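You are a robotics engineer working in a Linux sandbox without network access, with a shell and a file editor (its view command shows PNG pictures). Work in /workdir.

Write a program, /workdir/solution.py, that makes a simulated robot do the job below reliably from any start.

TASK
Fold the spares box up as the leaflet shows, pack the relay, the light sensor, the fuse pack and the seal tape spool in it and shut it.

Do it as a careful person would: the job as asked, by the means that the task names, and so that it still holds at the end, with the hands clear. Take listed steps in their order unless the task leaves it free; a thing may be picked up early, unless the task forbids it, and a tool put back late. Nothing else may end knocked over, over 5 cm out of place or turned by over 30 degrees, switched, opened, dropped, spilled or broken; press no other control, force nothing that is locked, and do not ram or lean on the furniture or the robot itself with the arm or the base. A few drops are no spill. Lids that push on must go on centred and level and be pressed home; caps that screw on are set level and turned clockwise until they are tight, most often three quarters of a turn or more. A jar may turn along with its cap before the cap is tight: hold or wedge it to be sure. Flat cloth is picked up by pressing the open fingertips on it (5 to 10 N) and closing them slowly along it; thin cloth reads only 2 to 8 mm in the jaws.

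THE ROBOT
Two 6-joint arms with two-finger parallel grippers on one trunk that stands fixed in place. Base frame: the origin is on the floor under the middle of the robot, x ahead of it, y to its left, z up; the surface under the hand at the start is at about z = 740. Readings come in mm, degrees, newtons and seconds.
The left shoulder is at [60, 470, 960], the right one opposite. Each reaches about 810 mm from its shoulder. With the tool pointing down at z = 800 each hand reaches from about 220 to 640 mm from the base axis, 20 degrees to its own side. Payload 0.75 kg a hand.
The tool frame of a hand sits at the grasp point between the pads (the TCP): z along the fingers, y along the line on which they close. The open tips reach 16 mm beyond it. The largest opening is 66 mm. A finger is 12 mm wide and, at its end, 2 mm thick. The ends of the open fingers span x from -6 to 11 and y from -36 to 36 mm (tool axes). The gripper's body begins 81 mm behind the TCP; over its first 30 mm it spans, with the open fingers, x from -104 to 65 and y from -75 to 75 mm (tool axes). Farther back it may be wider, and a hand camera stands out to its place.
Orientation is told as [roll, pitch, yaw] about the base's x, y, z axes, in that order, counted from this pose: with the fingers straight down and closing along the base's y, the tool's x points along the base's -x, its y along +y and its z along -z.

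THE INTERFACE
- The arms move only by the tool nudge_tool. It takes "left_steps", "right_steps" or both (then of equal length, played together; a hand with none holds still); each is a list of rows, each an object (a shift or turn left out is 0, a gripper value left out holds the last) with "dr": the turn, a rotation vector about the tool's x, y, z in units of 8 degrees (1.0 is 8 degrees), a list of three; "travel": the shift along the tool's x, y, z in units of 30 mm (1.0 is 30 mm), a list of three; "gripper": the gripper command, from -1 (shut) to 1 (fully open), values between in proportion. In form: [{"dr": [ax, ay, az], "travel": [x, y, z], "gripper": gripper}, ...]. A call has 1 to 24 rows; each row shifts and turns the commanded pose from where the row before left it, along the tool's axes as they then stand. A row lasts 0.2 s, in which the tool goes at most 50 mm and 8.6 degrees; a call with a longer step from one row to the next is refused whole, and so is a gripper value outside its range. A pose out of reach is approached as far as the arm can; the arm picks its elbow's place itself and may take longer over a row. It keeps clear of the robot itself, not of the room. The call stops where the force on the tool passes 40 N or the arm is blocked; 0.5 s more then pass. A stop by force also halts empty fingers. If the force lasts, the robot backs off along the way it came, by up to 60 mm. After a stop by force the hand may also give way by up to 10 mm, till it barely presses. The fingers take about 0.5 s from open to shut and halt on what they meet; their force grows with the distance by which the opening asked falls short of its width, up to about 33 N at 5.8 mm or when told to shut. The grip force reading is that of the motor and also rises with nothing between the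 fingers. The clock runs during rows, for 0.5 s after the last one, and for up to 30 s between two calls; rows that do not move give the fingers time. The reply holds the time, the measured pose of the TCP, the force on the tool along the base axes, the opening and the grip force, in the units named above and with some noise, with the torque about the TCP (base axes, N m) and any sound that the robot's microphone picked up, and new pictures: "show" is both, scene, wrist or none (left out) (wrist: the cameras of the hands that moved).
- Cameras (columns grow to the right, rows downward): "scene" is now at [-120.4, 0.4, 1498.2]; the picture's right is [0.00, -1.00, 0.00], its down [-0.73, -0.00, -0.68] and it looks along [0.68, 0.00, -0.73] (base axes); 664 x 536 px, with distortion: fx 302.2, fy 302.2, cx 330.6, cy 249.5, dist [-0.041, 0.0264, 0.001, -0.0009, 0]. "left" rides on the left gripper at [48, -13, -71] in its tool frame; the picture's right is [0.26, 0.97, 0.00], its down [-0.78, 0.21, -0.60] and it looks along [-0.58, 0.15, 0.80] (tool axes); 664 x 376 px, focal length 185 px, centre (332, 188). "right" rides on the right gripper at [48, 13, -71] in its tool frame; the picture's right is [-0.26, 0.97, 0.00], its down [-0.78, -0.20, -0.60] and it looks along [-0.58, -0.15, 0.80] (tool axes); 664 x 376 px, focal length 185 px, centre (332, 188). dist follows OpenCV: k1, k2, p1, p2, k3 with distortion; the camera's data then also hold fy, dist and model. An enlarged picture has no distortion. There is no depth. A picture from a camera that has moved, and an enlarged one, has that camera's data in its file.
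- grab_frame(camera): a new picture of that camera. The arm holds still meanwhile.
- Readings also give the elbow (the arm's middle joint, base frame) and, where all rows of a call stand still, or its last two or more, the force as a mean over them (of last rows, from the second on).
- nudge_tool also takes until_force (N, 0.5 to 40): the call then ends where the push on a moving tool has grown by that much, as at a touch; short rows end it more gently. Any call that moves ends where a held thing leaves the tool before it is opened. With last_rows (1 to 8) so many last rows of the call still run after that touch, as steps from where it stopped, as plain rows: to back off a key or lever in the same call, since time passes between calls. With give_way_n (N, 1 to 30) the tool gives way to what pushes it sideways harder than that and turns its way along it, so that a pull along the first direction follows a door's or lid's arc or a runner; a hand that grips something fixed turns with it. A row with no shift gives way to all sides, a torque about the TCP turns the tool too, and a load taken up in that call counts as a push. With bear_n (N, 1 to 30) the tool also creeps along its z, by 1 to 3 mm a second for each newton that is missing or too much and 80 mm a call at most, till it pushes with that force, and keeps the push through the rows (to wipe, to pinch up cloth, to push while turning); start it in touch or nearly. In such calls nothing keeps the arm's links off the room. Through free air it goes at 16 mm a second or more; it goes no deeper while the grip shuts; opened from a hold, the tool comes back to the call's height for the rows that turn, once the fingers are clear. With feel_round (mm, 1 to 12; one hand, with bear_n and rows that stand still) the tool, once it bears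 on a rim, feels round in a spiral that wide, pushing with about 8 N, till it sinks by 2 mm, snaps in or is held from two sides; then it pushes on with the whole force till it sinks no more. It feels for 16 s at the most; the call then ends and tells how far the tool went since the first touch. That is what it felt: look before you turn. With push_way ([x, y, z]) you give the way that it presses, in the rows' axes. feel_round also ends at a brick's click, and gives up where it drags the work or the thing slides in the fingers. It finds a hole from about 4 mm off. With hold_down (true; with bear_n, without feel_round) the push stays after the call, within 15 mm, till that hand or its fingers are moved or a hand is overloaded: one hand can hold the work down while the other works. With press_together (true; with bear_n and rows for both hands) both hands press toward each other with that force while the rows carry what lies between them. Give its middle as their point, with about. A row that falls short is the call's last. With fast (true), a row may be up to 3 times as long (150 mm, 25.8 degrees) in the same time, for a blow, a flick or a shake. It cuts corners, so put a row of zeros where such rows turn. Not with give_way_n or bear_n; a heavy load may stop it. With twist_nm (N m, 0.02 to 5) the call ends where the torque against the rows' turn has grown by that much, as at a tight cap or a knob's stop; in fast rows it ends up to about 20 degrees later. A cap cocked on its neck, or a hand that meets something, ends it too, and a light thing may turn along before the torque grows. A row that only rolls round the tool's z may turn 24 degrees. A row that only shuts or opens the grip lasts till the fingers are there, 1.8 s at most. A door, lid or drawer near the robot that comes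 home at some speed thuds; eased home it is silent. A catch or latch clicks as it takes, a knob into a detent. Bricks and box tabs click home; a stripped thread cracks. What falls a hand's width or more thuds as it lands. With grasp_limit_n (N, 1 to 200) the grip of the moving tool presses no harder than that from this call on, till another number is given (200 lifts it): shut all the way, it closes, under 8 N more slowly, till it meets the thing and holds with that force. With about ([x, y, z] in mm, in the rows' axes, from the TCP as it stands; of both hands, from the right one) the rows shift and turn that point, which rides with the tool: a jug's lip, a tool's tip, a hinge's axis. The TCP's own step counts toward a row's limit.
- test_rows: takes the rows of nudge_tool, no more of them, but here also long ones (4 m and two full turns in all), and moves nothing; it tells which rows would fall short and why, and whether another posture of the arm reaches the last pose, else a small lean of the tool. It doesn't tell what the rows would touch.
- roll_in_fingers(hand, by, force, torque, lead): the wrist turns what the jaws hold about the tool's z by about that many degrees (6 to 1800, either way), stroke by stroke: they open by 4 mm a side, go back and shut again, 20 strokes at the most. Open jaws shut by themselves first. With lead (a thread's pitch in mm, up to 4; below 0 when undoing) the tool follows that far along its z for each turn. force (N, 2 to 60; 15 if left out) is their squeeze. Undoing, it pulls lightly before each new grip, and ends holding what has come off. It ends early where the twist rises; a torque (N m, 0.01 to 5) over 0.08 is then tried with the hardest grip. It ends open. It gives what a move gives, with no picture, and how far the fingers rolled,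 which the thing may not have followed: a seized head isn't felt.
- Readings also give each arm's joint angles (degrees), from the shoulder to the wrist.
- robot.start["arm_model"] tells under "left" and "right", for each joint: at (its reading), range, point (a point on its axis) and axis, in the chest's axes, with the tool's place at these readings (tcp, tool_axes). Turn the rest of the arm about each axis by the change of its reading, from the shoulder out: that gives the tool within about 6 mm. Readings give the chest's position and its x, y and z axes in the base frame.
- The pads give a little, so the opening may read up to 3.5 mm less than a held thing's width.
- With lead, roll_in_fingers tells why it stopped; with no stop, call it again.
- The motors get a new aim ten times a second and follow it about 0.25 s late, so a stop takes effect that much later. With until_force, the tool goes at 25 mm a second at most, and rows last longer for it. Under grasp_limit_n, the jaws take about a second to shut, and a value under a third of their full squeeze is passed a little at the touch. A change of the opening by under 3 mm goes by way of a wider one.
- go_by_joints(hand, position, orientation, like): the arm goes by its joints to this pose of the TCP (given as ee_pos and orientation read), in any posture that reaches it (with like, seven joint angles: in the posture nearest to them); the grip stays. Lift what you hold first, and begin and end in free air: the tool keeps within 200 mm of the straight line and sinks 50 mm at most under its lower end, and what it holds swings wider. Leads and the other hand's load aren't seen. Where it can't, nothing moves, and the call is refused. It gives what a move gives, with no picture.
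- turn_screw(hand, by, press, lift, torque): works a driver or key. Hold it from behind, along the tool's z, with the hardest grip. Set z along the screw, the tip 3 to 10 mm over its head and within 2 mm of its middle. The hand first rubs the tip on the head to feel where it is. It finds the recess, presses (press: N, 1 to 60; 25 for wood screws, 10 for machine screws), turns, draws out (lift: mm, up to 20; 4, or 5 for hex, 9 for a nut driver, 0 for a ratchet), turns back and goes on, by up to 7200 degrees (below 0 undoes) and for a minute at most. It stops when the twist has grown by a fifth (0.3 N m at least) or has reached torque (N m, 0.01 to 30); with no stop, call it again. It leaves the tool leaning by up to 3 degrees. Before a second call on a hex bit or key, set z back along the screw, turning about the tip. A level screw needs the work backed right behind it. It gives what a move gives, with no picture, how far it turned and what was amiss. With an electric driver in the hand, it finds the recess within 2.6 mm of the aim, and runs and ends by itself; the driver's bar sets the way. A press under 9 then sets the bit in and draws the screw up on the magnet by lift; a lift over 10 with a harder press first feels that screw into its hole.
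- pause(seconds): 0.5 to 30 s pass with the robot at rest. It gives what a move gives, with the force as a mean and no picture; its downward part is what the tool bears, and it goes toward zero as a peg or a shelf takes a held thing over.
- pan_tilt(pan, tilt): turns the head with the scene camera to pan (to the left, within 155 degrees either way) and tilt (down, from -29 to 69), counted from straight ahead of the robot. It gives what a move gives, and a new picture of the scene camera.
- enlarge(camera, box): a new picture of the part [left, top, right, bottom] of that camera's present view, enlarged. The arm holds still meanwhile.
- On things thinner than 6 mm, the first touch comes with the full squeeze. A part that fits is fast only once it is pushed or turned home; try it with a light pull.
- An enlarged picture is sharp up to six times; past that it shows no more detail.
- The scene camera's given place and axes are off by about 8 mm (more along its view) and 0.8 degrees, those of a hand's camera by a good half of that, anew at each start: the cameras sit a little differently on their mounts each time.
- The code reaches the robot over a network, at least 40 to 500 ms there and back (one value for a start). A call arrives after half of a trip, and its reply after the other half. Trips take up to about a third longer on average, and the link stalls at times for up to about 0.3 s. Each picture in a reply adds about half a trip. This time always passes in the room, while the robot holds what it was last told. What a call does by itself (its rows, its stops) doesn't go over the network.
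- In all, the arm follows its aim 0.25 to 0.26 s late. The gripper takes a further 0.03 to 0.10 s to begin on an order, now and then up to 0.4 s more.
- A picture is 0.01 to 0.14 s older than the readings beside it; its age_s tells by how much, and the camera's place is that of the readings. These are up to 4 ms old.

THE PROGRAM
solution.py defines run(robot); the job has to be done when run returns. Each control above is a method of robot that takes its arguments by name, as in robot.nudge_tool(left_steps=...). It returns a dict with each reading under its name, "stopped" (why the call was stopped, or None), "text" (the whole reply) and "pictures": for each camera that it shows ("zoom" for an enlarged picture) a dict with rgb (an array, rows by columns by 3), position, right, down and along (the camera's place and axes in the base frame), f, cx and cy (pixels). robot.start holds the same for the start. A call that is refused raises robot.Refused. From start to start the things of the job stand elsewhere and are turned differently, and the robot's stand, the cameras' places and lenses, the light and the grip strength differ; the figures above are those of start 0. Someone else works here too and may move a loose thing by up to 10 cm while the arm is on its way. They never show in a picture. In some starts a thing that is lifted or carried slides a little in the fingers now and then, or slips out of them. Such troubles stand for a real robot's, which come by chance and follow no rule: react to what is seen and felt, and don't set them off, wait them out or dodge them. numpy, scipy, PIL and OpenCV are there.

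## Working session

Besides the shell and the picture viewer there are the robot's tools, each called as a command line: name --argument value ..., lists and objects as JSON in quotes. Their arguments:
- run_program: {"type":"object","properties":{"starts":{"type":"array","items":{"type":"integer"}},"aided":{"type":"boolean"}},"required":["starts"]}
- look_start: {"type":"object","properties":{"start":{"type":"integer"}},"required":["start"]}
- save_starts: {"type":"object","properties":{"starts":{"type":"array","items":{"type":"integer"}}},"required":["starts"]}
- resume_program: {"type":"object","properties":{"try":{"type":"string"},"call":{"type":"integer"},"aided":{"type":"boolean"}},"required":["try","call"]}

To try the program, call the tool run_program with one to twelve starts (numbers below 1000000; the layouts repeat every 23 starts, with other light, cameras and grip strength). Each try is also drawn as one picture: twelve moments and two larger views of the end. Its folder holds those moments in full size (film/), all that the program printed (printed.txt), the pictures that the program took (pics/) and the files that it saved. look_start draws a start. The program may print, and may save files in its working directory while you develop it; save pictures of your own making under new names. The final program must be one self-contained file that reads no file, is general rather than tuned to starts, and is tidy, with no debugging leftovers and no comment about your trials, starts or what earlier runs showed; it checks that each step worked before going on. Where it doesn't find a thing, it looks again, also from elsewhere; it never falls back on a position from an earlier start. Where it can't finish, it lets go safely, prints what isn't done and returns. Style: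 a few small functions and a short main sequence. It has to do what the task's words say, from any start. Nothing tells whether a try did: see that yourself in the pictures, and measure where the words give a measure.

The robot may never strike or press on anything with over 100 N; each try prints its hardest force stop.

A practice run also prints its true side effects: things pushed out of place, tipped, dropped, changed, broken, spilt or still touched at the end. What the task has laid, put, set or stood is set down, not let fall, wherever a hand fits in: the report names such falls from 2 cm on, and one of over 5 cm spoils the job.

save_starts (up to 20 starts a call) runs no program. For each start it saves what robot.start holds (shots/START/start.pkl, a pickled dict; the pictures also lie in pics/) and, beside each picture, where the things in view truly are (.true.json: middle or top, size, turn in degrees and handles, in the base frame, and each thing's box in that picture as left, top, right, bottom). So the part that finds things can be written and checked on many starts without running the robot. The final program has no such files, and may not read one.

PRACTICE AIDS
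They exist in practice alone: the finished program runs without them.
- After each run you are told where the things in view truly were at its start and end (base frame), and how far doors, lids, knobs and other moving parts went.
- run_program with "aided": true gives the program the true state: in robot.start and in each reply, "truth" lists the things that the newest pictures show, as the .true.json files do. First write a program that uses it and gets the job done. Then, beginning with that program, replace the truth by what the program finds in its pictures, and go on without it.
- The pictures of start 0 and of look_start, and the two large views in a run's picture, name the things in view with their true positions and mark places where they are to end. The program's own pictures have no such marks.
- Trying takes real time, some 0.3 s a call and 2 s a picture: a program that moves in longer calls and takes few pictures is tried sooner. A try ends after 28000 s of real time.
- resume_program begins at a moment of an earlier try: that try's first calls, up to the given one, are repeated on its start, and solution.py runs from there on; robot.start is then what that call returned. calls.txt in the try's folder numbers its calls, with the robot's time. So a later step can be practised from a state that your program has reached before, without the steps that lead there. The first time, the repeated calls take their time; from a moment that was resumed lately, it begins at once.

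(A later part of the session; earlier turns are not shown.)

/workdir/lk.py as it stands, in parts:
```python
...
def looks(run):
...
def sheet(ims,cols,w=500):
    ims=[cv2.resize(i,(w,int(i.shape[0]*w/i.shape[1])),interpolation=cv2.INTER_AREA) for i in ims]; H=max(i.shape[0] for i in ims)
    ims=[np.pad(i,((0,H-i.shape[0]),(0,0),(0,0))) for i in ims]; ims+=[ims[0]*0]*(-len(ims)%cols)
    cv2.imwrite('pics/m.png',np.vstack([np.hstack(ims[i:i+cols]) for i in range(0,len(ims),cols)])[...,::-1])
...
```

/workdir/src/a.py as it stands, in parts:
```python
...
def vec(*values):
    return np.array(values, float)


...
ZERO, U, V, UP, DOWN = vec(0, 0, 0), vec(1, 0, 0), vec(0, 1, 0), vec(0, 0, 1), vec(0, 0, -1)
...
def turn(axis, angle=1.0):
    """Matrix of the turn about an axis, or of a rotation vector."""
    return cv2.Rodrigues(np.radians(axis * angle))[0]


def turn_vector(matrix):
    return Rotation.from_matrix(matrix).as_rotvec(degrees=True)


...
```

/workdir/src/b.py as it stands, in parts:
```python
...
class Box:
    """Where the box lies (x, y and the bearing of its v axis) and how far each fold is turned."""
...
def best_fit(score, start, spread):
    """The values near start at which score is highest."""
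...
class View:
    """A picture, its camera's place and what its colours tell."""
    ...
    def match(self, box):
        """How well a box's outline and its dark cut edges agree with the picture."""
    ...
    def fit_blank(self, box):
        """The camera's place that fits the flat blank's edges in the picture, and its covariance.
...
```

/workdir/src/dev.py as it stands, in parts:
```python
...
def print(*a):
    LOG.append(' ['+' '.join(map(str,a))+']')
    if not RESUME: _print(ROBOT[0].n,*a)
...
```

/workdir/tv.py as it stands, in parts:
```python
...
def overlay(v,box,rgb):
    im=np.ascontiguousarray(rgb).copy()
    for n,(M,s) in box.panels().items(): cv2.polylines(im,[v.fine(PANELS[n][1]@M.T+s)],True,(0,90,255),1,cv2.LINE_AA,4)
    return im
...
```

run_program --starts '[33,34,35,37,38,39,41,26,40]' --aided true

```text
start 33: the program ran to its end; ended at 1259 s after 759 calls; force stops 0; side effects: none; picture: runs/074_start33/film.png
truly, at the start (base frame, mm): spares box middle [433.0, -15.0, 741.0], turned -148.0 degrees; relay middle [362.0, 213.0, 750.0], turned -139.0 degrees; spares box inside top [434.0, -16.0, 743.0], turned -148.0 degrees; light sensor middle [464.0, 378.0, 749.0], turned -33.0 degrees; fuse pack middle [479.0, -332.0, 749.0], turned 163.0 degrees; seal tape spool middle [385.0, -316.0, 748.0], turned 149.0 degrees; spares box inner wall middle [354.0, 113.0, 741.0], turned to 0.0 degrees (shut 90.0, open 0.0); spares box wall top middle [368.0, 90.0, 741.0], turned to -0.0 degrees (shut 90.0, open 0.0); spares box front wall middle [383.0, 67.0, 741.0], turned to -0.0 degrees (shut 90.0, open 0.0); spares box right side middle [338.0, -73.0, 741.0], turned to 0.0 degrees (shut 90.0, open 0.0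); spares box right back ear middle [388.0, -154.0, 741.0], turned to 0.0 degrees (shut 90.0, open 0.0); spares box right front ear middle [287.0, 11.0, 741.0], turned to -0.0 degrees (shut 90.0, open 0.0); spares box left front ear middle [476.0, 126.0, 741.0], turned to -0.0 degrees (shut 90.0, open 0.0); spares box back wall middle [483.0, -96.0, 741.0], turned to -0.0 degrees (shut 90.0, open 0.0); spares box right lid wing middle [446.0, -228.0, 741.0], turned to 0.0 degrees (shut 90.0, open 0.0); spares box left side middle [527.0, 43.0, 741.0], turned to 0.0 degrees (shut 90.0, open 0.0)
truly, at the end (base frame, mm): spares box middle [408.0, 13.0, 741.0], turned -171.0 degrees; spares box inside top [408.0, 11.0, 743.0], turned -171.0 degrees; light sensor middle [447.0, 28.0, 752.0], turned -83.0 degrees; spares box wall top middle [397.0, 81.0, 790.0], turned to 89.9 degrees (shut 90.0, open 0.0); spares box right front ear middle [340.0, 72.0, 766.0], turned to 89.6 degrees (shut 90.0, open 0.0); spares box front wall middle [397.0, 84.0, 766.0], turned to 89.4 degrees (shut 90.0, open 0.0); spares box lid flap middle [398.0, 73.0, 770.0], turned to 87.4 degrees (shut 90.0, open 0.0); spares box inner wall middle [398.0, 77.0, 766.0], turned to 89.3 degrees (shut 90.0, open 0.0); spares box right back ear middle [359.0, -63.0, 766.0], turned to 91.8 degrees (shut 90.0, open 0.0); spares box back wall middle [419.0, -59.0, 766.0], turned to 87.6 degrees (shut 90.0, open 0.0); spares box lid middle [409.0, 6.0, 790.0], turned to 92.3 degrees (shut 90.0, open 0.0); spares box right lid wing middle [329.0, -3.0, 772.0], turned to 96.9 degrees (shut 90.0, open 0.0); spares box right side middle [322.0, 0.0, 766.0], turned to 89.8 degrees (shut 90.0, open 0.0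); spares box left lid wing middle [485.0, 21.0, 772.0], turned to 102.6 degrees (shut 90.0, open 0.0); spares box left side middle [493.0, 26.0, 766.0], turned to 89.8 degrees (shut 90.0, open 0.0)
truly, parts that move: spares box inner wall turns from 90 (shut) to 0 (open) degrees: 0 at the start, 0 to 109.5 on the way, 89.3 at the end; spares box wall top turns from 90 (shut) to 0 (open) degrees: -0 at the start, -0 to 93.9 on the way, 89.9 at the end; spares box front wall turns from 90 (shut) to 0 (open) degrees: -0 at the start, -0 to 91.4 on the way, 89.4 at the end; spares box right side turns from 90 (shut) to 0 (open) degrees: 0 at the start, 0 to 160.1 on the way, 89.8 at the end; spares box right back ear turns from 90 (shut) to 0 (open) degrees: 0 at the start, -76.1 to 167.5 on the way, 91.8 at the end; spares box right front ear turns from 90 (shut) to 0 (open) degrees: -0 at the start, -70.9 to 164.4 on the way, 89.6 at the end; spares box left front ear turns from 90 (shut) to 0 (open) degrees: -0 at the start, -45.6 to 166 on the way, 89.6 at the end; spares box back wall turns from 90 (shut) to 0 (open) degrees: -0 at the start, -0.7 to 90.7 on the way, 87.6 at the end
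56 finding the blank: the hands' cameras do not make out the blank
60 finding the blank: not yet
114 finding the blank: the hands' cameras do not make out the blank
118 finding the blank: not yet
172 finding the blank: the hands' cameras do not make out the blank
176 finding the blank: not yet
230 finding the blank: the hands' cameras do not make out the blank
234 finding the blank: not yet
759 The box is folded, packed and shut.
759 calls 1254 s

start 34: the program ran to its end; ended at 984 s after 506 calls; force stops 0; side effects: none; picture: runs/074_start34/film.png
truly, at the start (base frame, mm): spares box middle [414.0, 5.0, 741.0], turned 163.0 degrees; relay middle [508.0, 255.0, 750.0], turned 112.0 degrees; spares box inside top [414.0, 3.0, 743.0], turned 163.0 degrees; light sensor middle [640.0, 257.0, 749.0], turned -124.0 degrees; fuse pack middle [353.0, -353.0, 749.0], turned -75.0 degrees; seal tape spool middle [621.0, -285.0, 748.0], turned 146.0 degrees; spares box lid middle [361.0, -174.0, 741.0], turned to -0.0 degrees (shut 90.0, open 0.0); spares box back wall middle [387.0, -87.0, 741.0], turned to -0.0 degrees (shut 90.0, open 0.0); spares box right lid wing middle [264.0, -148.0, 741.0], turned to 0.0 degrees (shut 90.0, open 0.0); spares box right back ear middle [281.0, -55.0, 741.0], turned to 0.0 degrees (shut 90.0, open 0.0); spares box lid flap middle [336.0, -256.0, 741.0], turned to 0.0 degrees (shut 90.0, open 0.0); spares box left lid wing middle [456.0, -205.0, 741.0], turned to 0.0 degrees (shut 90.0, open 0.0); spares box right side middle [308.0, 36.0, 741.0], turned to 0.0 degrees (shut 90.0, open 0.0); spares box left back ear middle [493.0, -118.0, 741.0], turned to 0.0 degrees (shut 90.0, open 0.0); spares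 box right front ear middle [336.0, 130.0, 741.0], turned to -0.0 degrees (shut 90.0, open 0.0); spares box front wall middle [442.0, 96.0, 741.0], turned to -0.0 degrees (shut 90.0, open 0.0)
truly, at the end (base frame, mm): spares box middle [399.0, 8.0, 741.0], turned -169.0 degrees; spares box inside top [400.0, 6.0, 743.0], turned -169.0 degrees; light sensor middle [437.0, 34.0, 752.0], turned 99.0 degrees; spares box wall top middle [386.0, 75.0, 789.0], turned to 92.4 degrees (shut 90.0, open 0.0); spares box right back ear middle [353.0, -70.0, 766.0], turned to 91.8 degrees (shut 90.0, open 0.0); spares box front wall middle [386.0, 78.0, 766.0], turned to 89.4 degrees (shut 90.0, open 0.0); spares box right front ear middle [330.0, 64.0, 766.0], turned to 89.6 degrees (shut 90.0, open 0.0); spares box lid flap middle [388.0, 67.0, 768.0], turned to 86.7 degrees (shut 90.0, open 0.0); spares box inner wall middle [387.0, 71.0, 766.0], turned to 86.7 degrees (shut 90.0, open 0.0); spares box back wall middle [413.0, -64.0, 766.0], turned to 87.6 degrees (shut 90.0, open 0.0); spares box right lid wing middle [322.0, -11.0, 771.0], turned to 97.3 degrees (shut 90.0, open 0.0); spares box lid middle [401.0, 1.0, 789.0], turned to 93.0 degrees (shut 90.0, open 0.0); spares box right side middle [314.0, -9.0, 766.0], turned to 89.8 degrees (shut 90.0, open 0.0); spares box left lid wing middle [477.0, 18.0, 771.0], turned to 102.6 degrees (shut 90.0, open 0.0); spares box left side middle [484.0, 24.0, 766.0], turned to 89.7 degrees (shut 90.0, open 0.0)
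truly, parts that move: spares box lid turns from 90 (shut) to 0 (open) degrees: -0 at the start, -2.5 to 93.5 on the way, 93 at the end; spares box back wall turns from 90 (shut) to 0 (open) degrees: -0 at the start, -0.7 to 90.6 on the way, 87.6 at the end; spares box right lid wing turns from 90 (shut) to 0 (open) degrees: 0 at the start, 0 to 163.4 on the way, 97.3 at the end; spares box right back ear turns from 90 (shut) to 0 (open) degrees: 0 at the start, -75.8 to 168.4 on the way, 91.8 at the end; spares box lid flap turns from 90 (shut) to 0 (open) degrees: 0 at the start, 0 to 139.4 on the way, 86.7 at the end; spares box left lid wing turns from 90 (shut) to 0 (open) degrees: 0 at the start, 0 to 172 on the way, 102.6 at the end; spares box right side turns from 90 (shut) to 0 (open) degrees: 0 at the start, 0 to 160 on the way, 89.8 at the end; spares box left back ear turns from 90 (shut) to 0 (open) degrees: 0 at the start, -60.4 to 164.7 on the way, 89.1 at the end
273 packing the relay: the jaws have missed it
278 packing the relay: not yet
506 The box is folded, packed and shut.
506 calls 978 s

start 35: the program ran to its end; ended at 989 s after 505 calls; force stops 0; side effects: none; picture: runs/074_start35/film.png
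truly, at the start (base frame, mm): spares box middle [407.0, 50.0, 741.0], turned -162.0 degrees; relay middle [303.0, 290.0, 750.0], turned 164.0 degrees; spares box inside top [407.0, 49.0, 743.0], turned -162.0 degrees; light sensor middle [389.0, 335.0, 749.0], turned -69.0 degrees; fuse pack middle [549.0, -311.0, 749.0], turned -9.0 degrees; seal tape spool middle [321.0, -372.0, 748.0], turned 14.0 degrees; spares box inner wall middle [360.0, 193.0, 741.0], turned to 0.0 degrees (shut 90.0, open 0.0); spares box wall top middle [368.0, 167.0, 741.0], turned to -0.0 degrees (shut 90.0, open 0.0); spares box right lid wing middle [371.0, -161.0, 741.0], turned to 0.0 degrees (shut 90.0, open 0.0); spares box front wall middle [377.0, 141.0, 741.0], turned to -0.0 degrees (shut 90.0, open 0.0); spares box right back ear middle [332.0, -75.0, 741.0], turned to 0.0 degrees (shut 90.0, open 0.0); spares box left front ear middle [481.0, 178.0, 741.0], turned to -0.0 degrees (shut 90.0, open 0.0); spares box right front ear middle [271.0, 108.0, 741.0], turned to -0.0 degrees (shut 90.0, open 0.0); spares box lid middle [465.0, -126.0, 741.0], turned to -0.0 degrees (shut 90.0, open 0.0); spares box back wall middle [437.0, -41.0, 741.0], turned to -0.0 degrees (shut 90.0, open 0.0); spares box lid flap middle [492.0, -208.0, 741.0], turned to 0.0 degrees (shut 90.0, open 0.0)
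truly, at the end (base frame, mm): spares box middle [412.0, 8.0, 741.0], turned -170.0 degrees; spares box inside top [412.0, 7.0, 743.0], turned -170.0 degrees; light sensor middle [451.0, 22.0, 752.0], turned -80.0 degrees; fuse pack middle [370.0, 11.0, 752.0], turned -81.0 degrees; spares box wall top middle [400.0, 76.0, 789.0], turned to 92.8 degrees (shut 90.0, open 0.0); spares box front wall middle [399.0, 79.0, 766.0], turned to 89.4 degrees (shut 90.0, open 0.0); spares box right front ear middle [343.0, 66.0, 766.0], turned to 89.6 degrees (shut 90.0, open 0.0); spares box right back ear middle [365.0, -68.0, 766.0], turned to 91.6 degrees (shut 90.0, open 0.0); spares box inner wall middle [400.0, 72.0, 766.0], turned to 86.4 degrees (shut 90.0, open 0.0); spares box lid flap middle [401.0, 68.0, 768.0], turned to 86.5 degrees (shut 90.0, open 0.0); spares box back wall middle [425.0, -63.0, 766.0], turned to 87.6 degrees (shut 90.0, open 0.0); spares box lid middle [413.0, 2.0, 789.0], turned to 93.2 degrees (shut 90.0, open 0.0); spares box right lid wing middle [334.0, -10.0, 771.0], turned to 98.4 degrees (shut 90.0, open 0.0); spares box right side middle [326.0, -7.0, 766.0], turned to 89.8 degrees (shut 90.0, open 0.0); spares box left back ear middle [482.0, -48.0, 766.0], turned to 91.3 degrees (shut 90.0, open 0.0); spares box left lid wing middle [489.0, 18.0, 771.0], turned to 102.6 degrees (shut 90.0, open 0.0)
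truly, parts that move: spares box inner wall turns from 90 (shut) to 0 (open) degrees: 0 at the start, 0 to 109.5 on the way, 86.4 at the end; spares box wall top turns from 90 (shut) to 0 (open) degrees: -0 at the start, -0 to 97.2 on the way, 92.8 at the end; spares box right lid wing turns from 90 (shut) to 0 (open) degrees: 0 at the start, 0 to 165.1 on the way, 98.4 at the end; spares box front wall turns from 90 (shut) to 0 (open) degrees: -0 at the start, -0 to 91.4 on the way, 89.4 at the end; spares box right back ear turns from 90 (shut) to 0 (open) degrees: 0 at the start, -59.4 to 166.4 on the way, 91.6 at the end; spares box left front ear turns from 90 (shut) to 0 (open) degrees: -0 at the start, -55.2 to 167.3 on the way, 89.6 at the end; spares box right front ear turns from 90 (shut) to 0 (open) degrees: -0 at the start, -59.5 to 164 on the way, 89.6 at the end; spares box lid turns from 90 (shut) to 0 (open) degrees: -0 at the start, -1.9 to 93.6 on the way, 93.2 at the end
505 The box is folded, packed and shut.
505 calls 984 s

start 37: the program ran to its end; ended at 1132 s after 504 calls; force stops 0; side effects: none; picture: runs/074_start37/film.png
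truly, at the start (base frame, mm): spares box middle [441.0, 60.0, 741.0], turned -172.0 degrees; relay middle [364.0, 315.0, 750.0], turned -6.0 degrees; spares box inside top [441.0, 58.0, 743.0], turned -172.0 degrees; light sensor middle [571.0, 279.0, 749.0], turned 104.0 degrees; fuse pack middle [523.0, -368.0, 749.0], turned -173.0 degrees; seal tape spool middle [412.0, -331.0, 748.0], turned -111.0 degrees; spares box right lid wing middle [368.0, -141.0, 741.0], turned to 0.0 degrees (shut 90.0, open 0.0); spares box lid flap middle [479.0, -210.0, 741.0], turned to 0.0 degrees (shut 90.0, open 0.0); spares box lid middle [467.0, -124.0, 741.0], turned to -0.0 degrees (shut 90.0, open 0.0); spares box right back ear middle [345.0, -50.0, 741.0], turned to 0.0 degrees (shut 90.0, open 0.0); spares box back wall middle [454.0, -35.0, 741.0], turned to -0.0 degrees (shut 90.0, open 0.0); spares box left lid wing middle [566.0, -113.0, 741.0], turned to 0.0 degrees (shut 90.0, open 0.0); spares box right front ear middle [317.0, 141.0, 741.0], turned to -0.0 degrees (shut 90.0, open 0.0); spares box right side middle [331.0, 44.0, 741.0], turned to 0.0 degrees (shut 90.0, open 0.0); spares box left back ear middle [563.0, -19.0, 741.0], turned to 0.0 degrees (shut 90.0, open 0.0); spares box front wall middle [427.0, 155.0, 741.0], turned to -0.0 degrees (shut 90.0, open 0.0)
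truly, at the end (base frame, mm): spares box middle [457.0, 24.0, 741.0], turned -179.0 degrees; spares box inside top [457.0, 22.0, 743.0], turned -179.0 degrees; light sensor middle [498.0, 40.0, 752.0], turned 91.0 degrees; fuse pack middle [418.0, 29.0, 752.0], turned -87.0 degrees; spares box wall top middle [457.0, 93.0, 790.0], turned to 89.5 degrees (shut 90.0, open 0.0); spares box front wall middle [456.0, 96.0, 766.0], turned to 89.4 degrees (shut 90.0, open 0.0); spares box lid flap middle [457.0, 84.0, 770.0], turned to 87.3 degrees (shut 90.0, open 0.0); spares box inner wall middle [457.0, 89.0, 766.0], turned to 89.7 degrees (shut 90.0, open 0.0); spares box right back ear middle [399.0, -45.0, 766.0], turned to 90.8 degrees (shut 90.0, open 0.0); spares box right lid wing middle [378.0, 19.0, 772.0], turned to 98.4 degrees (shut 90.0, open 0.0); spares box right side middle [371.0, 23.0, 766.0], turned to 89.7 degrees (shut 90.0, open 0.0); spares box lid middle [457.0, 17.0, 790.0], turned to 92.3 degrees (shut 90.0, open 0.0); spares box back wall middle [458.0, -49.0, 766.0], turned to 87.5 degrees (shut 90.0, open 0.0)
truly, parts that move: spares box right lid wing turns from 90 (shut) to 0 (open) degrees: 0 at the start, 0 to 164.9 on the way, 98.4 at the end; spares box lid flap turns from 90 (shut) to 0 (open) degrees: 0 at the start, 0 to 139 on the way, 87.3 at the end; spares box lid turns from 90 (shut) to 0 (open) degrees: -0 at the start, -1 to 92.5 on the way, 92.3 at the end; spares box right back ear turns from 90 (shut) to 0 (open) degrees: 0 at the start, -62 to 161.3 on the way, 90.8 at the end; spares box back wall turns from 90 (shut) to 0 (open) degrees: -0 at the start, -1 to 90.6 on the way, 87.5 at the end; spares box left lid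 wing turns from 90 (shut) to 0 (open) degrees: 0 at the start, 0 to 172 on the way, 102.8 at the end; spares box right front ear turns from 90 (shut) to 0 (open) degrees: -0 at the start, -61.4 to 166.7 on the way, 89.6 at the end; spares box right side turns from 90 (shut) to 0 (open) degrees: 0 at the start, 0 to 155.7 on the way, 89.7 at the end
483 moved 53
504 The box is folded, packed and shut.
504 calls 1125 s

start 38: the program ran to its end; ended at 929 s after 504 calls; force stops 0; side effects: none; picture: runs/074_start38/film.png
truly, at the start (base frame, mm): spares box middle [408.0, -40.0, 741.0], turned -152.0 degrees; relay middle [467.0, 246.0, 750.0], turned -125.0 degrees; spares box inside top [409.0, -41.0, 743.0], turned -152.0 degrees; light sensor middle [611.0, 371.0, 749.0], turned 123.0 degrees; fuse pack middle [330.0, -331.0, 749.0], turned 8.0 degrees; seal tape spool middle [582.0, -360.0, 748.0], turned 39.0 degrees; spares box inner wall middle [338.0, 93.0, 741.0], turned to 0.0 degrees (shut 90.0, open 0.0); spares box wall top middle [350.0, 69.0, 741.0], turned to -0.0 degrees (shut 90.0, open 0.0); spares box front wall middle [363.0, 45.0, 741.0], turned to -0.0 degrees (shut 90.0, open 0.0); spares box left front ear middle [460.0, 98.0, 741.0], turned to -0.0 degrees (shut 90.0, open 0.0); spares box right front ear middle [265.0, -5.0, 741.0], turned to -0.0 degrees (shut 90.0, open 0.0); spares box right back ear middle [355.0, -176.0, 741.0], turned to 0.0 degrees (shut 90.0, open 0.0); spares box right side middle [310.0, -92.0, 741.0], turned to 0.0 degrees (shut 90.0, open 0.0); spares box left side middle [506.0, 12.0, 741.0], turned to 0.0 degrees (shut 90.0, open 0.0); spares box right lid wing middle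 [408.0, -254.0, 741.0], turned to 0.0 degrees (shut 90.0, open 0.0); spares box back wall middle [452.0, -125.0, 741.0], turned to -0.0 degrees (shut 90.0, open 0.0)
truly, at the end (base frame, mm): spares box middle [408.0, 15.0, 741.0], turned -174.0 degrees; spares box inside top [408.0, 14.0, 743.0], turned -174.0 degrees; light sensor middle [446.0, 33.0, 752.0], turned 97.0 degrees; spares box wall top middle [400.0, 83.0, 789.0], turned to 93.2 degrees (shut 90.0, open 0.0); spares box right front ear middle [343.0, 77.0, 766.0], turned to 89.6 degrees (shut 90.0, open 0.0); spares box front wall middle [400.0, 87.0, 766.0], turned to 89.4 degrees (shut 90.0, open 0.0); spares box lid flap middle [401.0, 75.0, 770.0], turned to 87.1 degrees (shut 90.0, open 0.0); spares box inner wall middle [401.0, 80.0, 765.0], turned to 85.9 degrees (shut 90.0, open 0.0); spares box right back ear middle [356.0, -58.0, 766.0], turned to 91.3 degrees (shut 90.0, open 0.0); spares box back wall middle [415.0, -57.0, 766.0], turned to 87.5 degrees (shut 90.0, open 0.0); spares box lid middle [408.0, 8.0, 789.0], turned to 92.5 degrees (shut 90.0, open 0.0); spares box right lid wing middle [329.0, 3.0, 771.0], turned to 97.4 degrees (shut 90.0, open 0.0); spares box right side middle [322.0, 6.0, 766.0], turned to 89.8 degrees (shut 90.0, open 0.0); spares box left lid wing middle [486.0, 20.0, 772.0], turned to 102.5 degrees (shut 90.0, open 0.0)
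truly, parts that move: spares box inner wall turns from 90 (shut) to 0 (open) degrees: 0 at the start, 0 to 109.9 on the way, 85.9 at the end; spares box wall top turns from 90 (shut) to 0 (open) degrees: -0 at the start, -0 to 96 on the way, 93.2 at the end; spares box front wall turns from 90 (shut) to 0 (open) degrees: -0 at the start, -0 to 91.3 on the way, 89.4 at the end; spares box left front ear turns from 90 (shut) to 0 (open) degrees: -0 at the start, -31.2 to 163.2 on the way, 89.6 at the end; spares box right front ear turns from 90 (shut) to 0 (open) degrees: -0 at the start, -70.9 to 166 on the way, 89.6 at the end; spares box right back ear turns from 90 (shut) to 0 (open) degrees: 0 at the start, -75 to 165.6 on the way, 91.3 at the end; spares box right side turns from 90 (shut) to 0 (open) degrees: 0 at the start, 0 to 159.7 on the way, 89.8 at the end; spares box left side turns from 90 (shut) to 0 (open) degrees: 0 at the start, 0 to 147.5 on the way, 89.6 at the end
504 The box is folded, packed and shut.
504 calls 925 s

start 39: the program ran to its end; ended at 1053 s after 501 calls; force stops 0; side effects: none; picture: runs/074_start39/film.png
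truly, at the start (base frame, mm): spares box middle [453.0, 89.0, 741.0], turned 168.0 degrees; relay middle [302.0, 342.0, 750.0], turned -121.0 degrees; spares box inside top [453.0, 87.0, 743.0], turned 168.0 degrees; light sensor middle [267.0, 260.0, 749.0], turned 42.0 degrees; fuse pack middle [407.0, -278.0, 749.0], turned 84.0 degrees; seal tape spool middle [479.0, -380.0, 748.0], turned -108.0 degrees; spares box inner wall middle [483.0, 236.0, 741.0], turned to 0.0 degrees (shut 90.0, open 0.0); spares box wall top middle [478.0, 210.0, 741.0], turned to -0.0 degrees (shut 90.0, open 0.0); spares box front wall middle [472.0, 183.0, 741.0], turned to -0.0 degrees (shut 90.0, open 0.0); spares box right front ear middle [364.0, 207.0, 741.0], turned to -0.0 degrees (shut 90.0, open 0.0); spares box left front ear middle [581.0, 162.0, 741.0], turned to -0.0 degrees (shut 90.0, open 0.0); spares box right lid wing middle [317.0, -76.0, 741.0], turned to 0.0 degrees (shut 90.0, open 0.0); spares box lid middle [416.0, -94.0, 741.0], turned to -0.0 degrees (shut 90.0, open 0.0); spares box lid flap middle [398.0, -178.0, 741.0], turned to 0.0 degrees (shut 90.0, open 0.0); spares box right back ear middle [326.0, 18.0, 741.0], turned to 0.0 degrees (shut 90.0, open 0.0); spares box right side middle [344.0, 111.0, 741.0], turned to 0.0 degrees (shut 90.0, open 0.0)
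truly, at the end (base frame, mm): spares box middle [414.0, 26.0, 741.0], turned -175.0 degrees; spares box inside top [415.0, 25.0, 743.0], turned -175.0 degrees; light sensor middle [454.0, 41.0, 752.0], turned -83.0 degrees; spares box wall top middle [409.0, 95.0, 790.0], turned to 90.1 degrees (shut 90.0, open 0.0); spares box front wall middle [408.0, 98.0, 766.0], turned to 89.4 degrees (shut 90.0, open 0.0); spares box lid flap middle [409.0, 86.0, 770.0], turned to 87.3 degrees (shut 90.0, open 0.0); spares box inner wall middle [409.0, 91.0, 766.0], turned to 89.1 degrees (shut 90.0, open 0.0); spares box right back ear middle [361.0, -46.0, 766.0], turned to 91.1 degrees (shut 90.0, open 0.0); spares box lid middle [415.0, 19.0, 790.0], turned to 92.3 degrees (shut 90.0, open 0.0); spares box back wall middle [421.0, -46.0, 766.0], turned to 87.5 degrees (shut 90.0, open 0.0); spares box right lid wing middle [336.0, 16.0, 772.0], turned to 98.3 degrees (shut 90.0, open 0.0); spares box right side middle [328.0, 19.0, 766.0], turned to 89.7 degrees (shut 90.0, open 0.0); spares box left lid wing middle [492.0, 29.0, 772.0], turned to 102.8 degrees (shut 90.0, open 0.0); spares box left side middle [501.0, 34.0, 766.0], turned to 89.8 degrees (shut 90.0, open 0.0)
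truly, parts that move: spares box inner wall turns from 90 (shut) to 0 (open) degrees: 0 at the start, 0 to 109.6 on the way, 89.1 at the end; spares box wall top turns from 90 (shut) to 0 (open) degrees: -0 at the start, -0 to 97.5 on the way, 90.1 at the end; spares box front wall turns from 90 (shut) to 0 (open) degrees: -0 at the start, -0 to 91.3 on the way, 89.4 at the end; spares box right front ear turns from 90 (shut) to 0 (open) degrees: -0 at the start, -72.3 to 165.1 on the way, 89.6 at the end; spares box left front ear turns from 90 (shut) to 0 (open) degrees: -0 at the start, -57.1 to 164.2 on the way, 89.6 at the end; spares box right lid wing turns from 90 (shut) to 0 (open) degrees: 0 at the start, 0 to 165.3 on the way, 98.3 at the end; spares box lid turns from 90 (shut) to 0 (open) degrees: -0 at the start, -3.1 to 92.6 on the way, 92.3 at the end; spares box lid flap turns from 90 (shut) to 0 (open) degrees: 0 at the start, 0 to 141 on the way, 87.3 at the end
501 The box is folded, packed and shut.
501 calls 1046 s

start 41: the program ran to its end; ended at 917 s after 496 calls; force stops 0; side effects: none; picture: runs/074_start41/film.png
truly, at the start (base frame, mm): spares box middle [378.0, -135.0, 741.0], turned 34.0 degrees; relay middle [360.0, 236.0, 750.0], turned 7.0 degrees; spares box inside top [377.0, -134.0, 743.0], turned 34.0 degrees; light sensor middle [615.0, 314.0, 749.0], turned 77.0 degrees; fuse pack middle [635.0, -327.0, 749.0], turned 28.0 degrees; seal tape spool middle [370.0, -454.0, 748.0], turned 42.0 degrees; spares box wall top middle [447.0, -237.0, 741.0], turned to -0.0 degrees (shut 90.0, open 0.0); spares box front wall middle [432.0, -214.0, 741.0], turned to -0.0 degrees (shut 90.0, open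 0.0); spares box inner wall middle [462.0, -259.0, 741.0], turned to -0.0 degrees (shut 90.0, open 0.0); spares box left front ear middle [341.0, -278.0, 741.0], turned to -0.0 degrees (shut 90.0, open 0.0); spares box right front ear middle [524.0, -154.0, 741.0], turned to -0.0 degrees (shut 90.0, open 0.0); spares box left side middle [286.0, -197.0, 741.0], turned to 0.0 degrees (shut 90.0, open 0.0); spares box right side middle [470.0, -73.0, 741.0], turned to -0.0 degrees (shut 90.0, open 0.0); spares box lid middle [274.0, 19.0, 741.0], turned to -0.0 degrees (shut 90.0, open 0.0); spares box back wall middle [324.0, -56.0, 741.0], turned to -0.0 degrees (shut 90.0, open 0.0); spares box right lid wing middle [355.0, 78.0, 741.0], turned to 0.0 degrees (shut 90.0, open 0.0)
truly, at the end (base frame, mm): spares box middle [406.0, -6.0, 741.0], turned -10.0 degrees; relay middle [401.0, -23.0, 753.0], turned 82.0 degrees; spares box inside top [406.0, -4.0, 743.0], turned -10.0 degrees; light sensor middle [359.0, -4.0, 752.0], turned 80.0 degrees; fuse pack middle [443.0, -27.0, 752.0], turned 80.0 degrees; seal tape spool middle [401.0, 34.0, 751.0], turned 66.0 degrees; spares box wall top middle [394.0, -73.0, 790.0], turned to 89.5 degrees (shut 90.0, open 0.0); spares box left back ear middle [359.0, 71.0, 766.0], turned to 91.6 degrees (shut 90.0, open 0.0); spares box front wall middle [394.0, -76.0, 766.0], turned to 89.4 degrees (shut 90.0, open 0.0); spares box left front ear middle [338.0, -63.0, 766.0], turned to 89.6 degrees (shut 90.0, open 0.0); spares box lid flap middle [396.0, -65.0, 770.0], turned to 87.4 degrees (shut 90.0, open 0.0); spares box inner wall middle [395.0, -69.0, 766.0], turned to 89.6 degrees (shut 90.0, open 0.0); spares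 box back wall middle [418.0, 66.0, 766.0], turned to 87.5 degrees (shut 90.0, open 0.0); spares box lid middle [407.0, 1.0, 790.0], turned to 92.2 degrees (shut 90.0, open 0.0); spares box left lid wing middle [328.0, 12.0, 772.0], turned to 96.5 degrees (shut 90.0, open 0.0); spares box left side middle [321.0, 9.0, 766.0], turned to 89.8 degrees (shut 90.0, open 0.0)
truly, parts that move: spares box wall top turns from 90 (shut) to 0 (open) degrees: -0 at the start, -0 to 92.3 on the way, 89.5 at the end; spares box front wall turns from 90 (shut) to 0 (open) degrees: -0 at the start, -0 to 91.3 on the way, 89.4 at the end; spares box inner wall turns from 90 (shut) to 0 (open) degrees: -0 at the start, -0 to 110.3 on the way, 89.6 at the end; spares box left front ear turns from 90 (shut) to 0 (open) degrees: -0 at the start, -74.3 to 166.5 on the way, 89.6 at the end; spares box right front ear turns from 90 (shut) to 0 (open) degrees: -0 at the start, -59 to 164.5 on the way, 89.6 at the end; spares box left side turns from 90 (shut) to 0 (open) degrees: 0 at the start, 0 to 160.5 on the way, 89.8 at the end; spares box right side turns from 90 (shut) to 0 (open) degrees: -0 at the start, -0 to 156.6 on the way, 89.7 at the end; spares box lid turns from 90 (shut) to 0 (open) degrees: -0 at the start, -4.1 to 93.6 on the way, 92.2 at the end
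496 The box is folded, packed and shut.
496 calls 912 s

start 26: the program ran to its end; ended at 925 s after 499 calls; force stops 0; side effects: none; picture: runs/074_start26/film.png
truly, at the start (base frame, mm): spares box middle [408.0, -30.0, 741.0], turned 7.0 degrees; relay middle [418.0, 323.0, 750.0], turned -177.0 degrees; spares box inside top [408.0, -28.0, 743.0], turned 7.0 degrees; light sensor middle [662.0, 258.0, 749.0], turned 22.0 degrees; fuse pack middle [433.0, -308.0, 749.0], turned 10.0 degrees; seal tape spool middle [562.0, -346.0, 748.0], turned 73.0 degrees; spares box wall top middle [424.0, -152.0, 741.0], turned to -0.0 degrees (shut 90.0, open 0.0); spares box inner wall middle [428.0, -179.0, 741.0], turned to 0.0 degrees (shut 90.0, open 0.0); spares box front wall middle [421.0, -125.0, 741.0], turned to -0.0 degrees (shut 90.0, open 0.0); spares box left front ear middle [311.0, -141.0, 741.0], turned to -0.0 degrees (shut 90.0, open 0.0); spares box left side middle [298.0, -44.0, 741.0], turned to 0.0 degrees (shut 90.0, open 0.0); spares box right front ear middle [530.0, -112.0, 741.0], turned to -0.0 degrees (shut 90.0, open 0.0); spares box left lid wing middle [284.0, 145.0, 741.0], turned to 0.0 degrees (shut 90.0, open 0.0); spares box lid middle [384.0, 155.0, 741.0], turned to 0.0 degrees (shut 90.0, open 0.0); spares box right side middle [518.0, -16.0, 741.0], turned to 0.0 degrees (shut 90.0, open 0.0); spares box left back ear middle [286.0, 50.0, 741.0], turned to 0.0 degrees (shut 90.0, open 0.0)
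truly, at the end (base frame, mm): spares box middle [399.0, -15.0, 741.0], turned -9.0 degrees; spares box inside top [399.0, -14.0, 743.0], turned -9.0 degrees; light sensor middle [352.0, -27.0, 752.0], turned -99.0 degrees; spares box wall top middle [388.0, -83.0, 789.0], turned to 93.3 degrees (shut 90.0, open 0.0); spares box front wall middle [387.0, -86.0, 766.0], turned to 89.4 degrees (shut 90.0, open 0.0); spares box left front ear middle [331.0, -73.0, 766.0], turned to 89.6 degrees (shut 90.0, open 0.0); spares box inner wall middle [388.0, -79.0, 765.0], turned to 85.8 degrees (shut 90.0, open 0.0); spares box lid flap middle [389.0, -75.0, 768.0], turned to 86.4 degrees (shut 90.0, open 0.0); spares box left back ear middle [351.0, 61.0, 766.0], turned to 91.1 degrees (shut 90.0, open 0.0); spares box back wall middle [411.0, 56.0, 766.0], turned to 87.6 degrees (shut 90.0, open 0.0); spares box lid middle [400.0, -8.0, 788.0], turned to 93.3 degrees (shut 90.0, open 0.0); spares box left lid wing middle [321.0, 2.0, 770.0], turned to 96.3 degrees (shut 90.0, open 0.0); spares box left side middle [313.0, -1.0, 766.0], turned to 89.8 degrees (shut 90.0, open 0.0); spares box right lid wing middle [477.0, -24.0, 771.0], turned to 102.5 degrees (shut 90.0, open 0.0); spares box right side middle [484.0, -29.0, 766.0], turned to 90.8 degrees (shut 90.0, open 0.0)
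truly, parts that move: spares box wall top turns from 90 (shut) to 0 (open) degrees: -0 at the start, -0 to 98.2 on the way, 93.3 at the end; spares box inner wall turns from 90 (shut) to 0 (open) degrees: 0 at the start, 0 to 110 on the way, 85.8 at the end; spares box front wall turns from 90 (shut) to 0 (open) degrees: -0 at the start, -0.2 to 91.2 on the way, 89.4 at the end; spares box left front ear turns from 90 (shut) to 0 (open) degrees: -0 at the start, -59.1 to 160.9 on the way, 89.6 at the end; spares box left side turns from 90 (shut) to 0 (open) degrees: 0 at the start, 0 to 154.9 on the way, 89.8 at the end; spares box right front ear turns from 90 (shut) to 0 (open) degrees: -0 at the start, -53.6 to 166.8 on the way, 89.6 at the end; spares box left lid wing turns from 90 (shut) to 0 (open) degrees: 0 at the start, 0 to 163.9 on the way, 96.3 at the end; spares box lid turns from 90 (shut) to 0 (open) degrees: 0 at the start, -1.2 to 93.6 on the way, 93.3 at the end
499 The box is folded, packed and shut.
499 calls 920 s

start 40: the program ran to its end; ended at 1091 s after 553 calls; force stops 0; side effects: none; picture: runs/074_start40/film.png
truly, at the start (base frame, mm): spares box middle [448.0, 21.0, 741.0], turned -159.0 degrees; relay middle [523.0, 423.0, 750.0], turned 92.0 degrees; spares box inside top [448.0, 19.0, 743.0], turned -159.0 degrees; light sensor middle [561.0, 229.0, 749.0], turned 103.0 degrees; fuse pack middle [667.0, -216.0, 749.0], turned 149.0 degrees; seal tape spool middle [640.0, -307.0, 748.0], turned 106.0 degrees; spares box right front ear middle [309.0, 71.0, 741.0], turned to -0.0 degrees (shut 90.0, open 0.0); spares box inner wall middle [393.0, 161.0, 741.0], turned to 0.0 degrees (shut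 90.0, open 0.0); spares box wall top middle [403.0, 136.0, 741.0], turned to -0.0 degrees (shut 90.0, open 0.0); spares box front wall middle [413.0, 110.0, 741.0], turned to -0.0 degrees (shut 90.0, open 0.0); spares box right side middle [345.0, -19.0, 741.0], turned to 0.0 degrees (shut 90.0, open 0.0); spares box left front ear middle [515.0, 152.0, 741.0], turned to -0.0 degrees (shut 90.0, open 0.0); spares box left side middle [551.0, 61.0, 741.0], turned to 0.0 degrees (shut 90.0, open 0.0); spares box right back ear middle [380.0, -108.0, 741.0], turned to 0.0 degrees (shut 90.0, open 0.0); spares box back wall middle [483.0, -68.0, 741.0], turned to -0.0 degrees (shut 90.0, open 0.0); spares box left back ear middle [585.0, -27.0, 741.0], turned to 0.0 degrees (shut 90.0, open 0.0)
truly, at the end (base frame, mm): spares box middle [403.0, 4.0, 741.0], turned -170.0 degrees; spares box inside top [403.0, 2.0, 743.0], turned -170.0 degrees; light sensor middle [441.0, 31.0, 752.0], turned 100.0 degrees; fuse pack middle [356.0, 14.0, 752.0], turned -81.0 degrees; seal tape spool middle [413.0, -28.0, 751.0], turned -156.0 degrees; spares box wall top middle [391.0, 71.0, 789.0], turned to 92.9 degrees (shut 90.0, open 0.0); spares box right back ear middle [356.0, -73.0, 766.0], turned to 91.8 degrees (shut 90.0, open 0.0); spares box front wall middle [390.0, 74.0, 766.0], turned to 89.4 degrees (shut 90.0, open 0.0); spares box right front ear middle [334.0, 61.0, 766.0], turned to 89.6 degrees (shut 90.0, open 0.0); spares box lid flap middle [392.0, 63.0, 769.0], turned to 86.7 degrees (shut 90.0, open 0.0); spares box inner wall middle [392.0, 67.0, 766.0], turned to 86.2 degrees (shut 90.0, open 0.0); spares box back wall middle [415.0, -68.0, 766.0],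 turned to 87.6 degrees (shut 90.0, open 0.0); spares box right lid wing middle [325.0, -14.0, 771.0], turned to 98.3 degrees (shut 90.0, open 0.0); spares box lid middle [404.0, -3.0, 789.0], turned to 92.9 degrees (shut 90.0, open 0.0); spares box right side middle [317.0, -11.0, 766.0], turned to 89.8 degrees (shut 90.0, open 0.0); spares box left lid wing middle [480.0, 13.0, 771.0], turned to 102.7 degrees (shut 90.0, open 0.0)
truly, parts that move: spares box right front ear turns from 90 (shut) to 0 (open) degrees: -0 at the start, -72.6 to 163.3 on the way, 89.6 at the end; spares box inner wall turns from 90 (shut) to 0 (open) degrees: 0 at the start, 0 to 109.5 on the way, 86.2 at the end; spares box wall top turns from 90 (shut) to 0 (open) degrees: -0 at the start, -0 to 97.5 on the way, 92.9 at the end; spares box front wall turns from 90 (shut) to 0 (open) degrees: -0 at the start, -0 to 91.3 on the way, 89.4 at the end; spares box right side turns from 90 (shut) to 0 (open) degrees: 0 at the start, 0 to 160.2 on the way, 89.8 at the end; spares box left front ear turns from 90 (shut) to 0 (open) degrees: -0 at the start, -55.7 to 165 on the way, 89.6 at the end; spares box left side turns from 90 (shut) to 0 (open) degrees: 0 at the start, 0 to 154.7 on the way, 89.7 at the end; spares box right back ear turns from 90 (shut) to 0 (open) degrees: 0 at the start, -76.5 to 165 on the way, 91.8 at the end
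283 packing the relay: the left arm does not reach
290 packing the relay: not yet
299 packing the relay: stopped in row 10 (left hand): the held thing left the tool; the commanded pose is now the measured one
304 packing the relay: not yet
553 The box is folded, packed and shut.
553 calls 1085 s
```

```bash
cd /workdir && head -3 runs/074_start33/log.txt | cut -c1-700; grep -h "packing relay" -A1 runs/074_start34/log.txt runs/074_start40/log.txt | cut -c1-500; tail -4 runs/074_start37/log.txt | cut -c1-700; grep -ho " d[0-9inf]*" runs/074_*/log.txt | tr -d '\n'; python3 - <<'E'
from lk import *
ims=[np.array(Image.open(f).convert('RGB')) for f in sorted(glob.glob('runs/074_start33/pics/0[0-5][0-9]_[lr]*.png')) if '000_' not in f]
print(len(ims)); sheet(ims[:16],4,330)
E
```

```text
0 finding blank: 11/16 [finding the blank: the hands' cameras do not make out the blank] [finding the blank: not yet] 11/16 [finding the blank: the hands' cameras do not make out the blank] [finding the blank: not yet] 11/16 [finding the blank: the hands' cameras do not make out the blank] [finding the blank: not yet] 11/16 [finding the blank: the hands' cameras do not make out the blank] [finding the blank: not yet] 12/16 16/16 [438. -18.9 -58.8] off[ 5. -3.9 -0.8] edge257
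290 folding far side: |w0.0 e1,-2,0 F-11,-4,7 |up e0,-2,-3 F-15,-1,-2 fs:20 ffe:-21
322 folding near side:
267 packing relay: [packing the relay: the jaws have missed it] dinf [packing the relay: not yet] d4
293 packing light sensor: d1
--
277 packing relay: [packing the relay: the left arm does not reach] dinf [packing the relay: not yet] [packing the relay: stopped in row 10 (left hand): the held thing left the tool; the commanded pose is now the measured one] ERR[-4.1 1. 0.2] d78 [packing the relay: not yet] d12
327 packing light sensor: ERR[-2. 0.1 0.5] d2
439 raising back wall:
439 sliding box: ERR[-1.8 0.2 1.1] moved5 ERR[-2.4 0.5 1.1] ERR[-3.7 0.2 0.5] bw:17 iw:90 nw:97 wt:89
467 shutting lid: ERR[-4.3 -0.1 0.6] |over B-3,3,-1 e-6,5,0 F4,7,4 iw:92 li:57 nw:103 [moved 53] moved53 bw:90 li:53 nw:98 wt:87 |ready B1,1,0 e1,1,-1 F2,2,1 li:66 |in B1,2,-1 e-3,-7,-3 F1,-4,0 fl:103 |down B-1,4,-2 e-1,1,-3 F2,3,4 fl:106 li:80 |F e-4,-6,-4 F1,-2,0 |out B0,4,-2 e0,2,-5 F1,2,2 fl:92 li:87 |shut B0,4,-2 e0,2,-5 F1,3,10 fl:88 li:92 nbe:94 ERR[-4.7 0.2 -0.3] fl?72/88 bw:87 nbe:91
495 pressing lid home: ERR[-4.2 0.2 -0.5] |home B-4,0,0 e1,-1,-1 F2,-2,25 iw:90 wt:90 ERR[-4.8 -4.8 -0.5] fl?72/87 [The box is folded, packed and shut.]
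 d5 d4 d2 d4 d d d d d6 d3 d9 d15 dinf d4 d1 d7 d4 d4 d1 d11 d2 d7 d2 d10 d3 d8 d2 d7 d0 d8 d2 d9 d4 d dinf d78 d12 d2 d6 d3 d9 d5 d2 d614
```

View /workdir/pics/m.png

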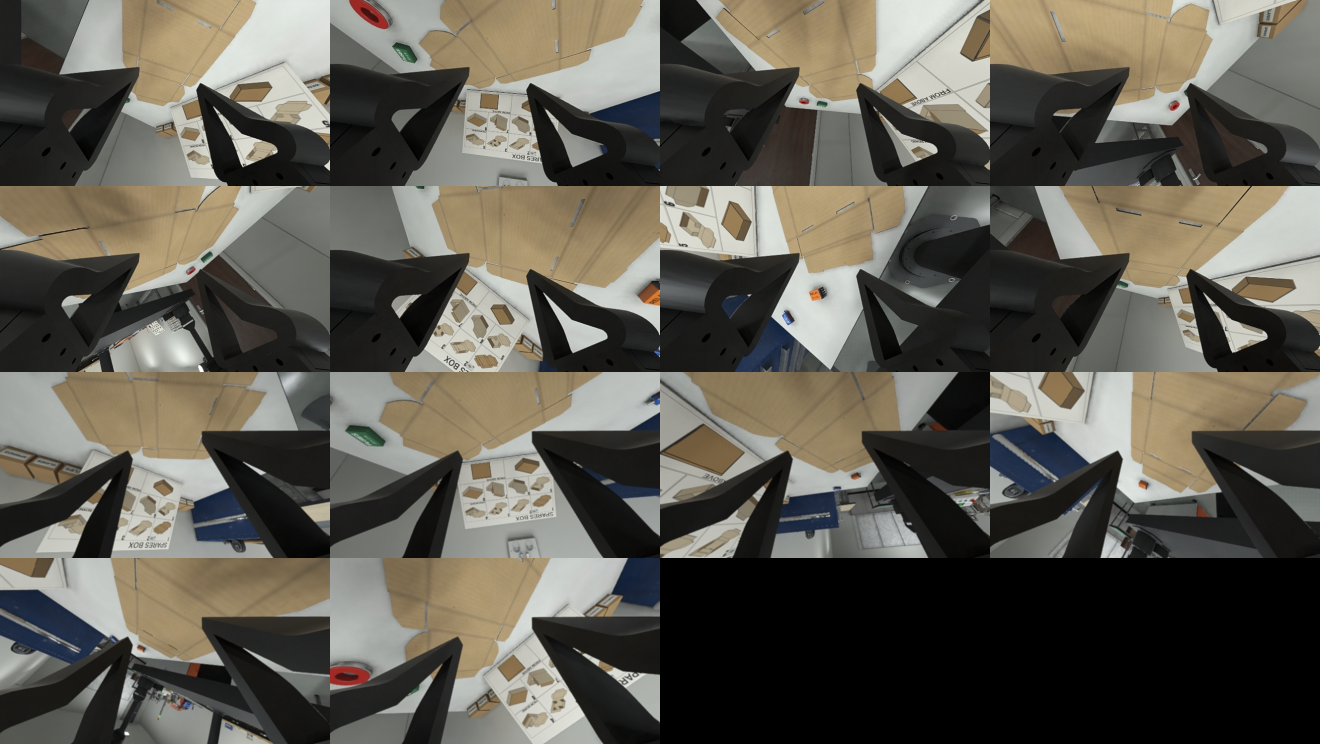

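```bash
cd /workdir && cat runs/074_start33/pics/009_left.json; cat > t2.py <<'E'
from lk import *
def shots(run):
    l=looks(run+'/')[0]; b=Box(*l['after'])
    for f in sorted(glob.glob(f'runs/{run}/pics/0[0-5][0-9]_[lr]*.png')):
        if '000_' in f: continue
        j=json.load(open(f[:-3]+'json')); c={k:np.array(v) if isinstance(v,list) else v for k,v in j.items()}; c['rgb']=np.array(Image.open(f).convert('RGB'))
        yield f,c,b
if __name__=='__main__':
    ims=[]
    for f,c,b in shots(sys.argv[1]):
        v=View(c); r=v.fit_blank(b)
        t=time.time(); p0,a0=v.position,v.axes
        def sc(x): v.axes=a0@turn(x); return v.match(b)
        x=best_fit(sc,ZERO,vec(4,4,4)); sc(x); t=time.time()-t; r2=v.fit_blank(b)
        print(f[-13:],r and (turn_vector(a0.T@r[0][1]).round(1),(a0.T@(r[0][0]-p0)).round()),x.round(1),r2 and (turn_vector(a0.T@r2[0][1]).round(1),(a0.T@(r2[0][0]-p0)).round()),round(t,1))
        v.axes=a0
        if r is None: ims.append(overlay(v,b,c['rgb']))
    if ims: sheet(ims,2,560)
E
python3 t2.py 074_start33
```

```text
{"position": [357.9, 40.1, 1007.3], "right": [0.5792, 0.8139, -0.0459], "down": [0.5819, -0.3734, 0.7225], "along": [0.5709, -0.4452, -0.6899], "f": 185.4, "cx": 332.0, "cy": 188.0, "age_s": 0.115}/009_left.png (array([-1.3, -2.6,  2.5]), array([15.,  9.,  6.])) [-2.8 -0.9  4.6] (array([-1.3, -2.5,  2.5]), array([15.,  9.,  6.])) 0.4
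/013_left.png (array([-0.6, -3.5,  1.9]), array([ 5.,  9., 13.])) [-3.3 -3.5  1.9] (array([-0.6, -3.5,  1.9]), array([ 5.,  9., 13.])) 0.3
/016_left.png (array([-0.8, -1.5,  3.6]), array([20., -0., -8.])) [-0.7  2.6  3.9] (array([-0.8, -1.5,  3.6]), array([20., -0., -8.])) 0.4
/020_left.png (array([ 0.2, -1.3,  3.6]), array([  8., -16., -15.])) [3.7 1.  3. ] (array([ 0.2, -1.3,  3.6]), array([  8., -16., -15.])) 0.3
/023_left.png (array([ 1.2, -1.5,  3.6]), array([  5., -10., -22.])) [3.7 0.3 3.6] (array([ 1.2, -1.5,  3.6]), array([  5., -10., -22.])) 0.3
/027_left.png (array([-0.1, -4. ,  1.7]), array([-5., 15., 11.])) [-2.9 -5.6  3. ] (array([-0.1, -4. ,  1.7]), array([-5., 15., 11.])) 0.4
/031_left.png (array([ 1.1, -1.8,  2.6]), array([-17.,  -3.,   3.])) [ 1.4 -6.1  1.1] (array([ 1.1, -1.8,  2.6]), array([-17.,  -3.,   3.])) 0.4
/035_left.png (array([-1.5, -2. ,  3. ]), array([18.,  7.,  5.])) [-2.4 -0.1  6.4] (array([-1.5, -2. ,  3. ]), array([18.,  7.,  5.])) 0.3
039_right.png None [-5.9  0.2 -1.9] (array([-2.1, -1.8, -1.4]), array([-2., 20., 34.])) 0.4
043_right.png None [-5.7  7.9 -1.6] (array([-3.6,  1.1,  0.1]), array([18., 10., 33.])) 0.4
046_right.png None [-0.8 -8.2  1.2] (array([ 1.7, -0.6, -0.9]), array([-21.,  11.,  28.])) 0.4
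050_right.png (array([13.9, -0.4,  1.4]), array([-19.,  67.,  28.])) [ 2.1 -3.5 -3.9] (array([ 1.3,  0.8, -0.7]), array([-26.,  -8.,  19.])) 0.4
053_right.png (array([1.1, 2.5, 1.7]), array([-21., -14.,  14.])) [ 2.8  3.7 -6.2] (array([1.1, 2.5, 1.7]), array([-21., -14.,  14.])) 0.3
057_right.png None [-2.5  9.7 -0.8] (array([-2.6,  1.7, -0.4]), array([21.,  0., 28.])) 0.4
```

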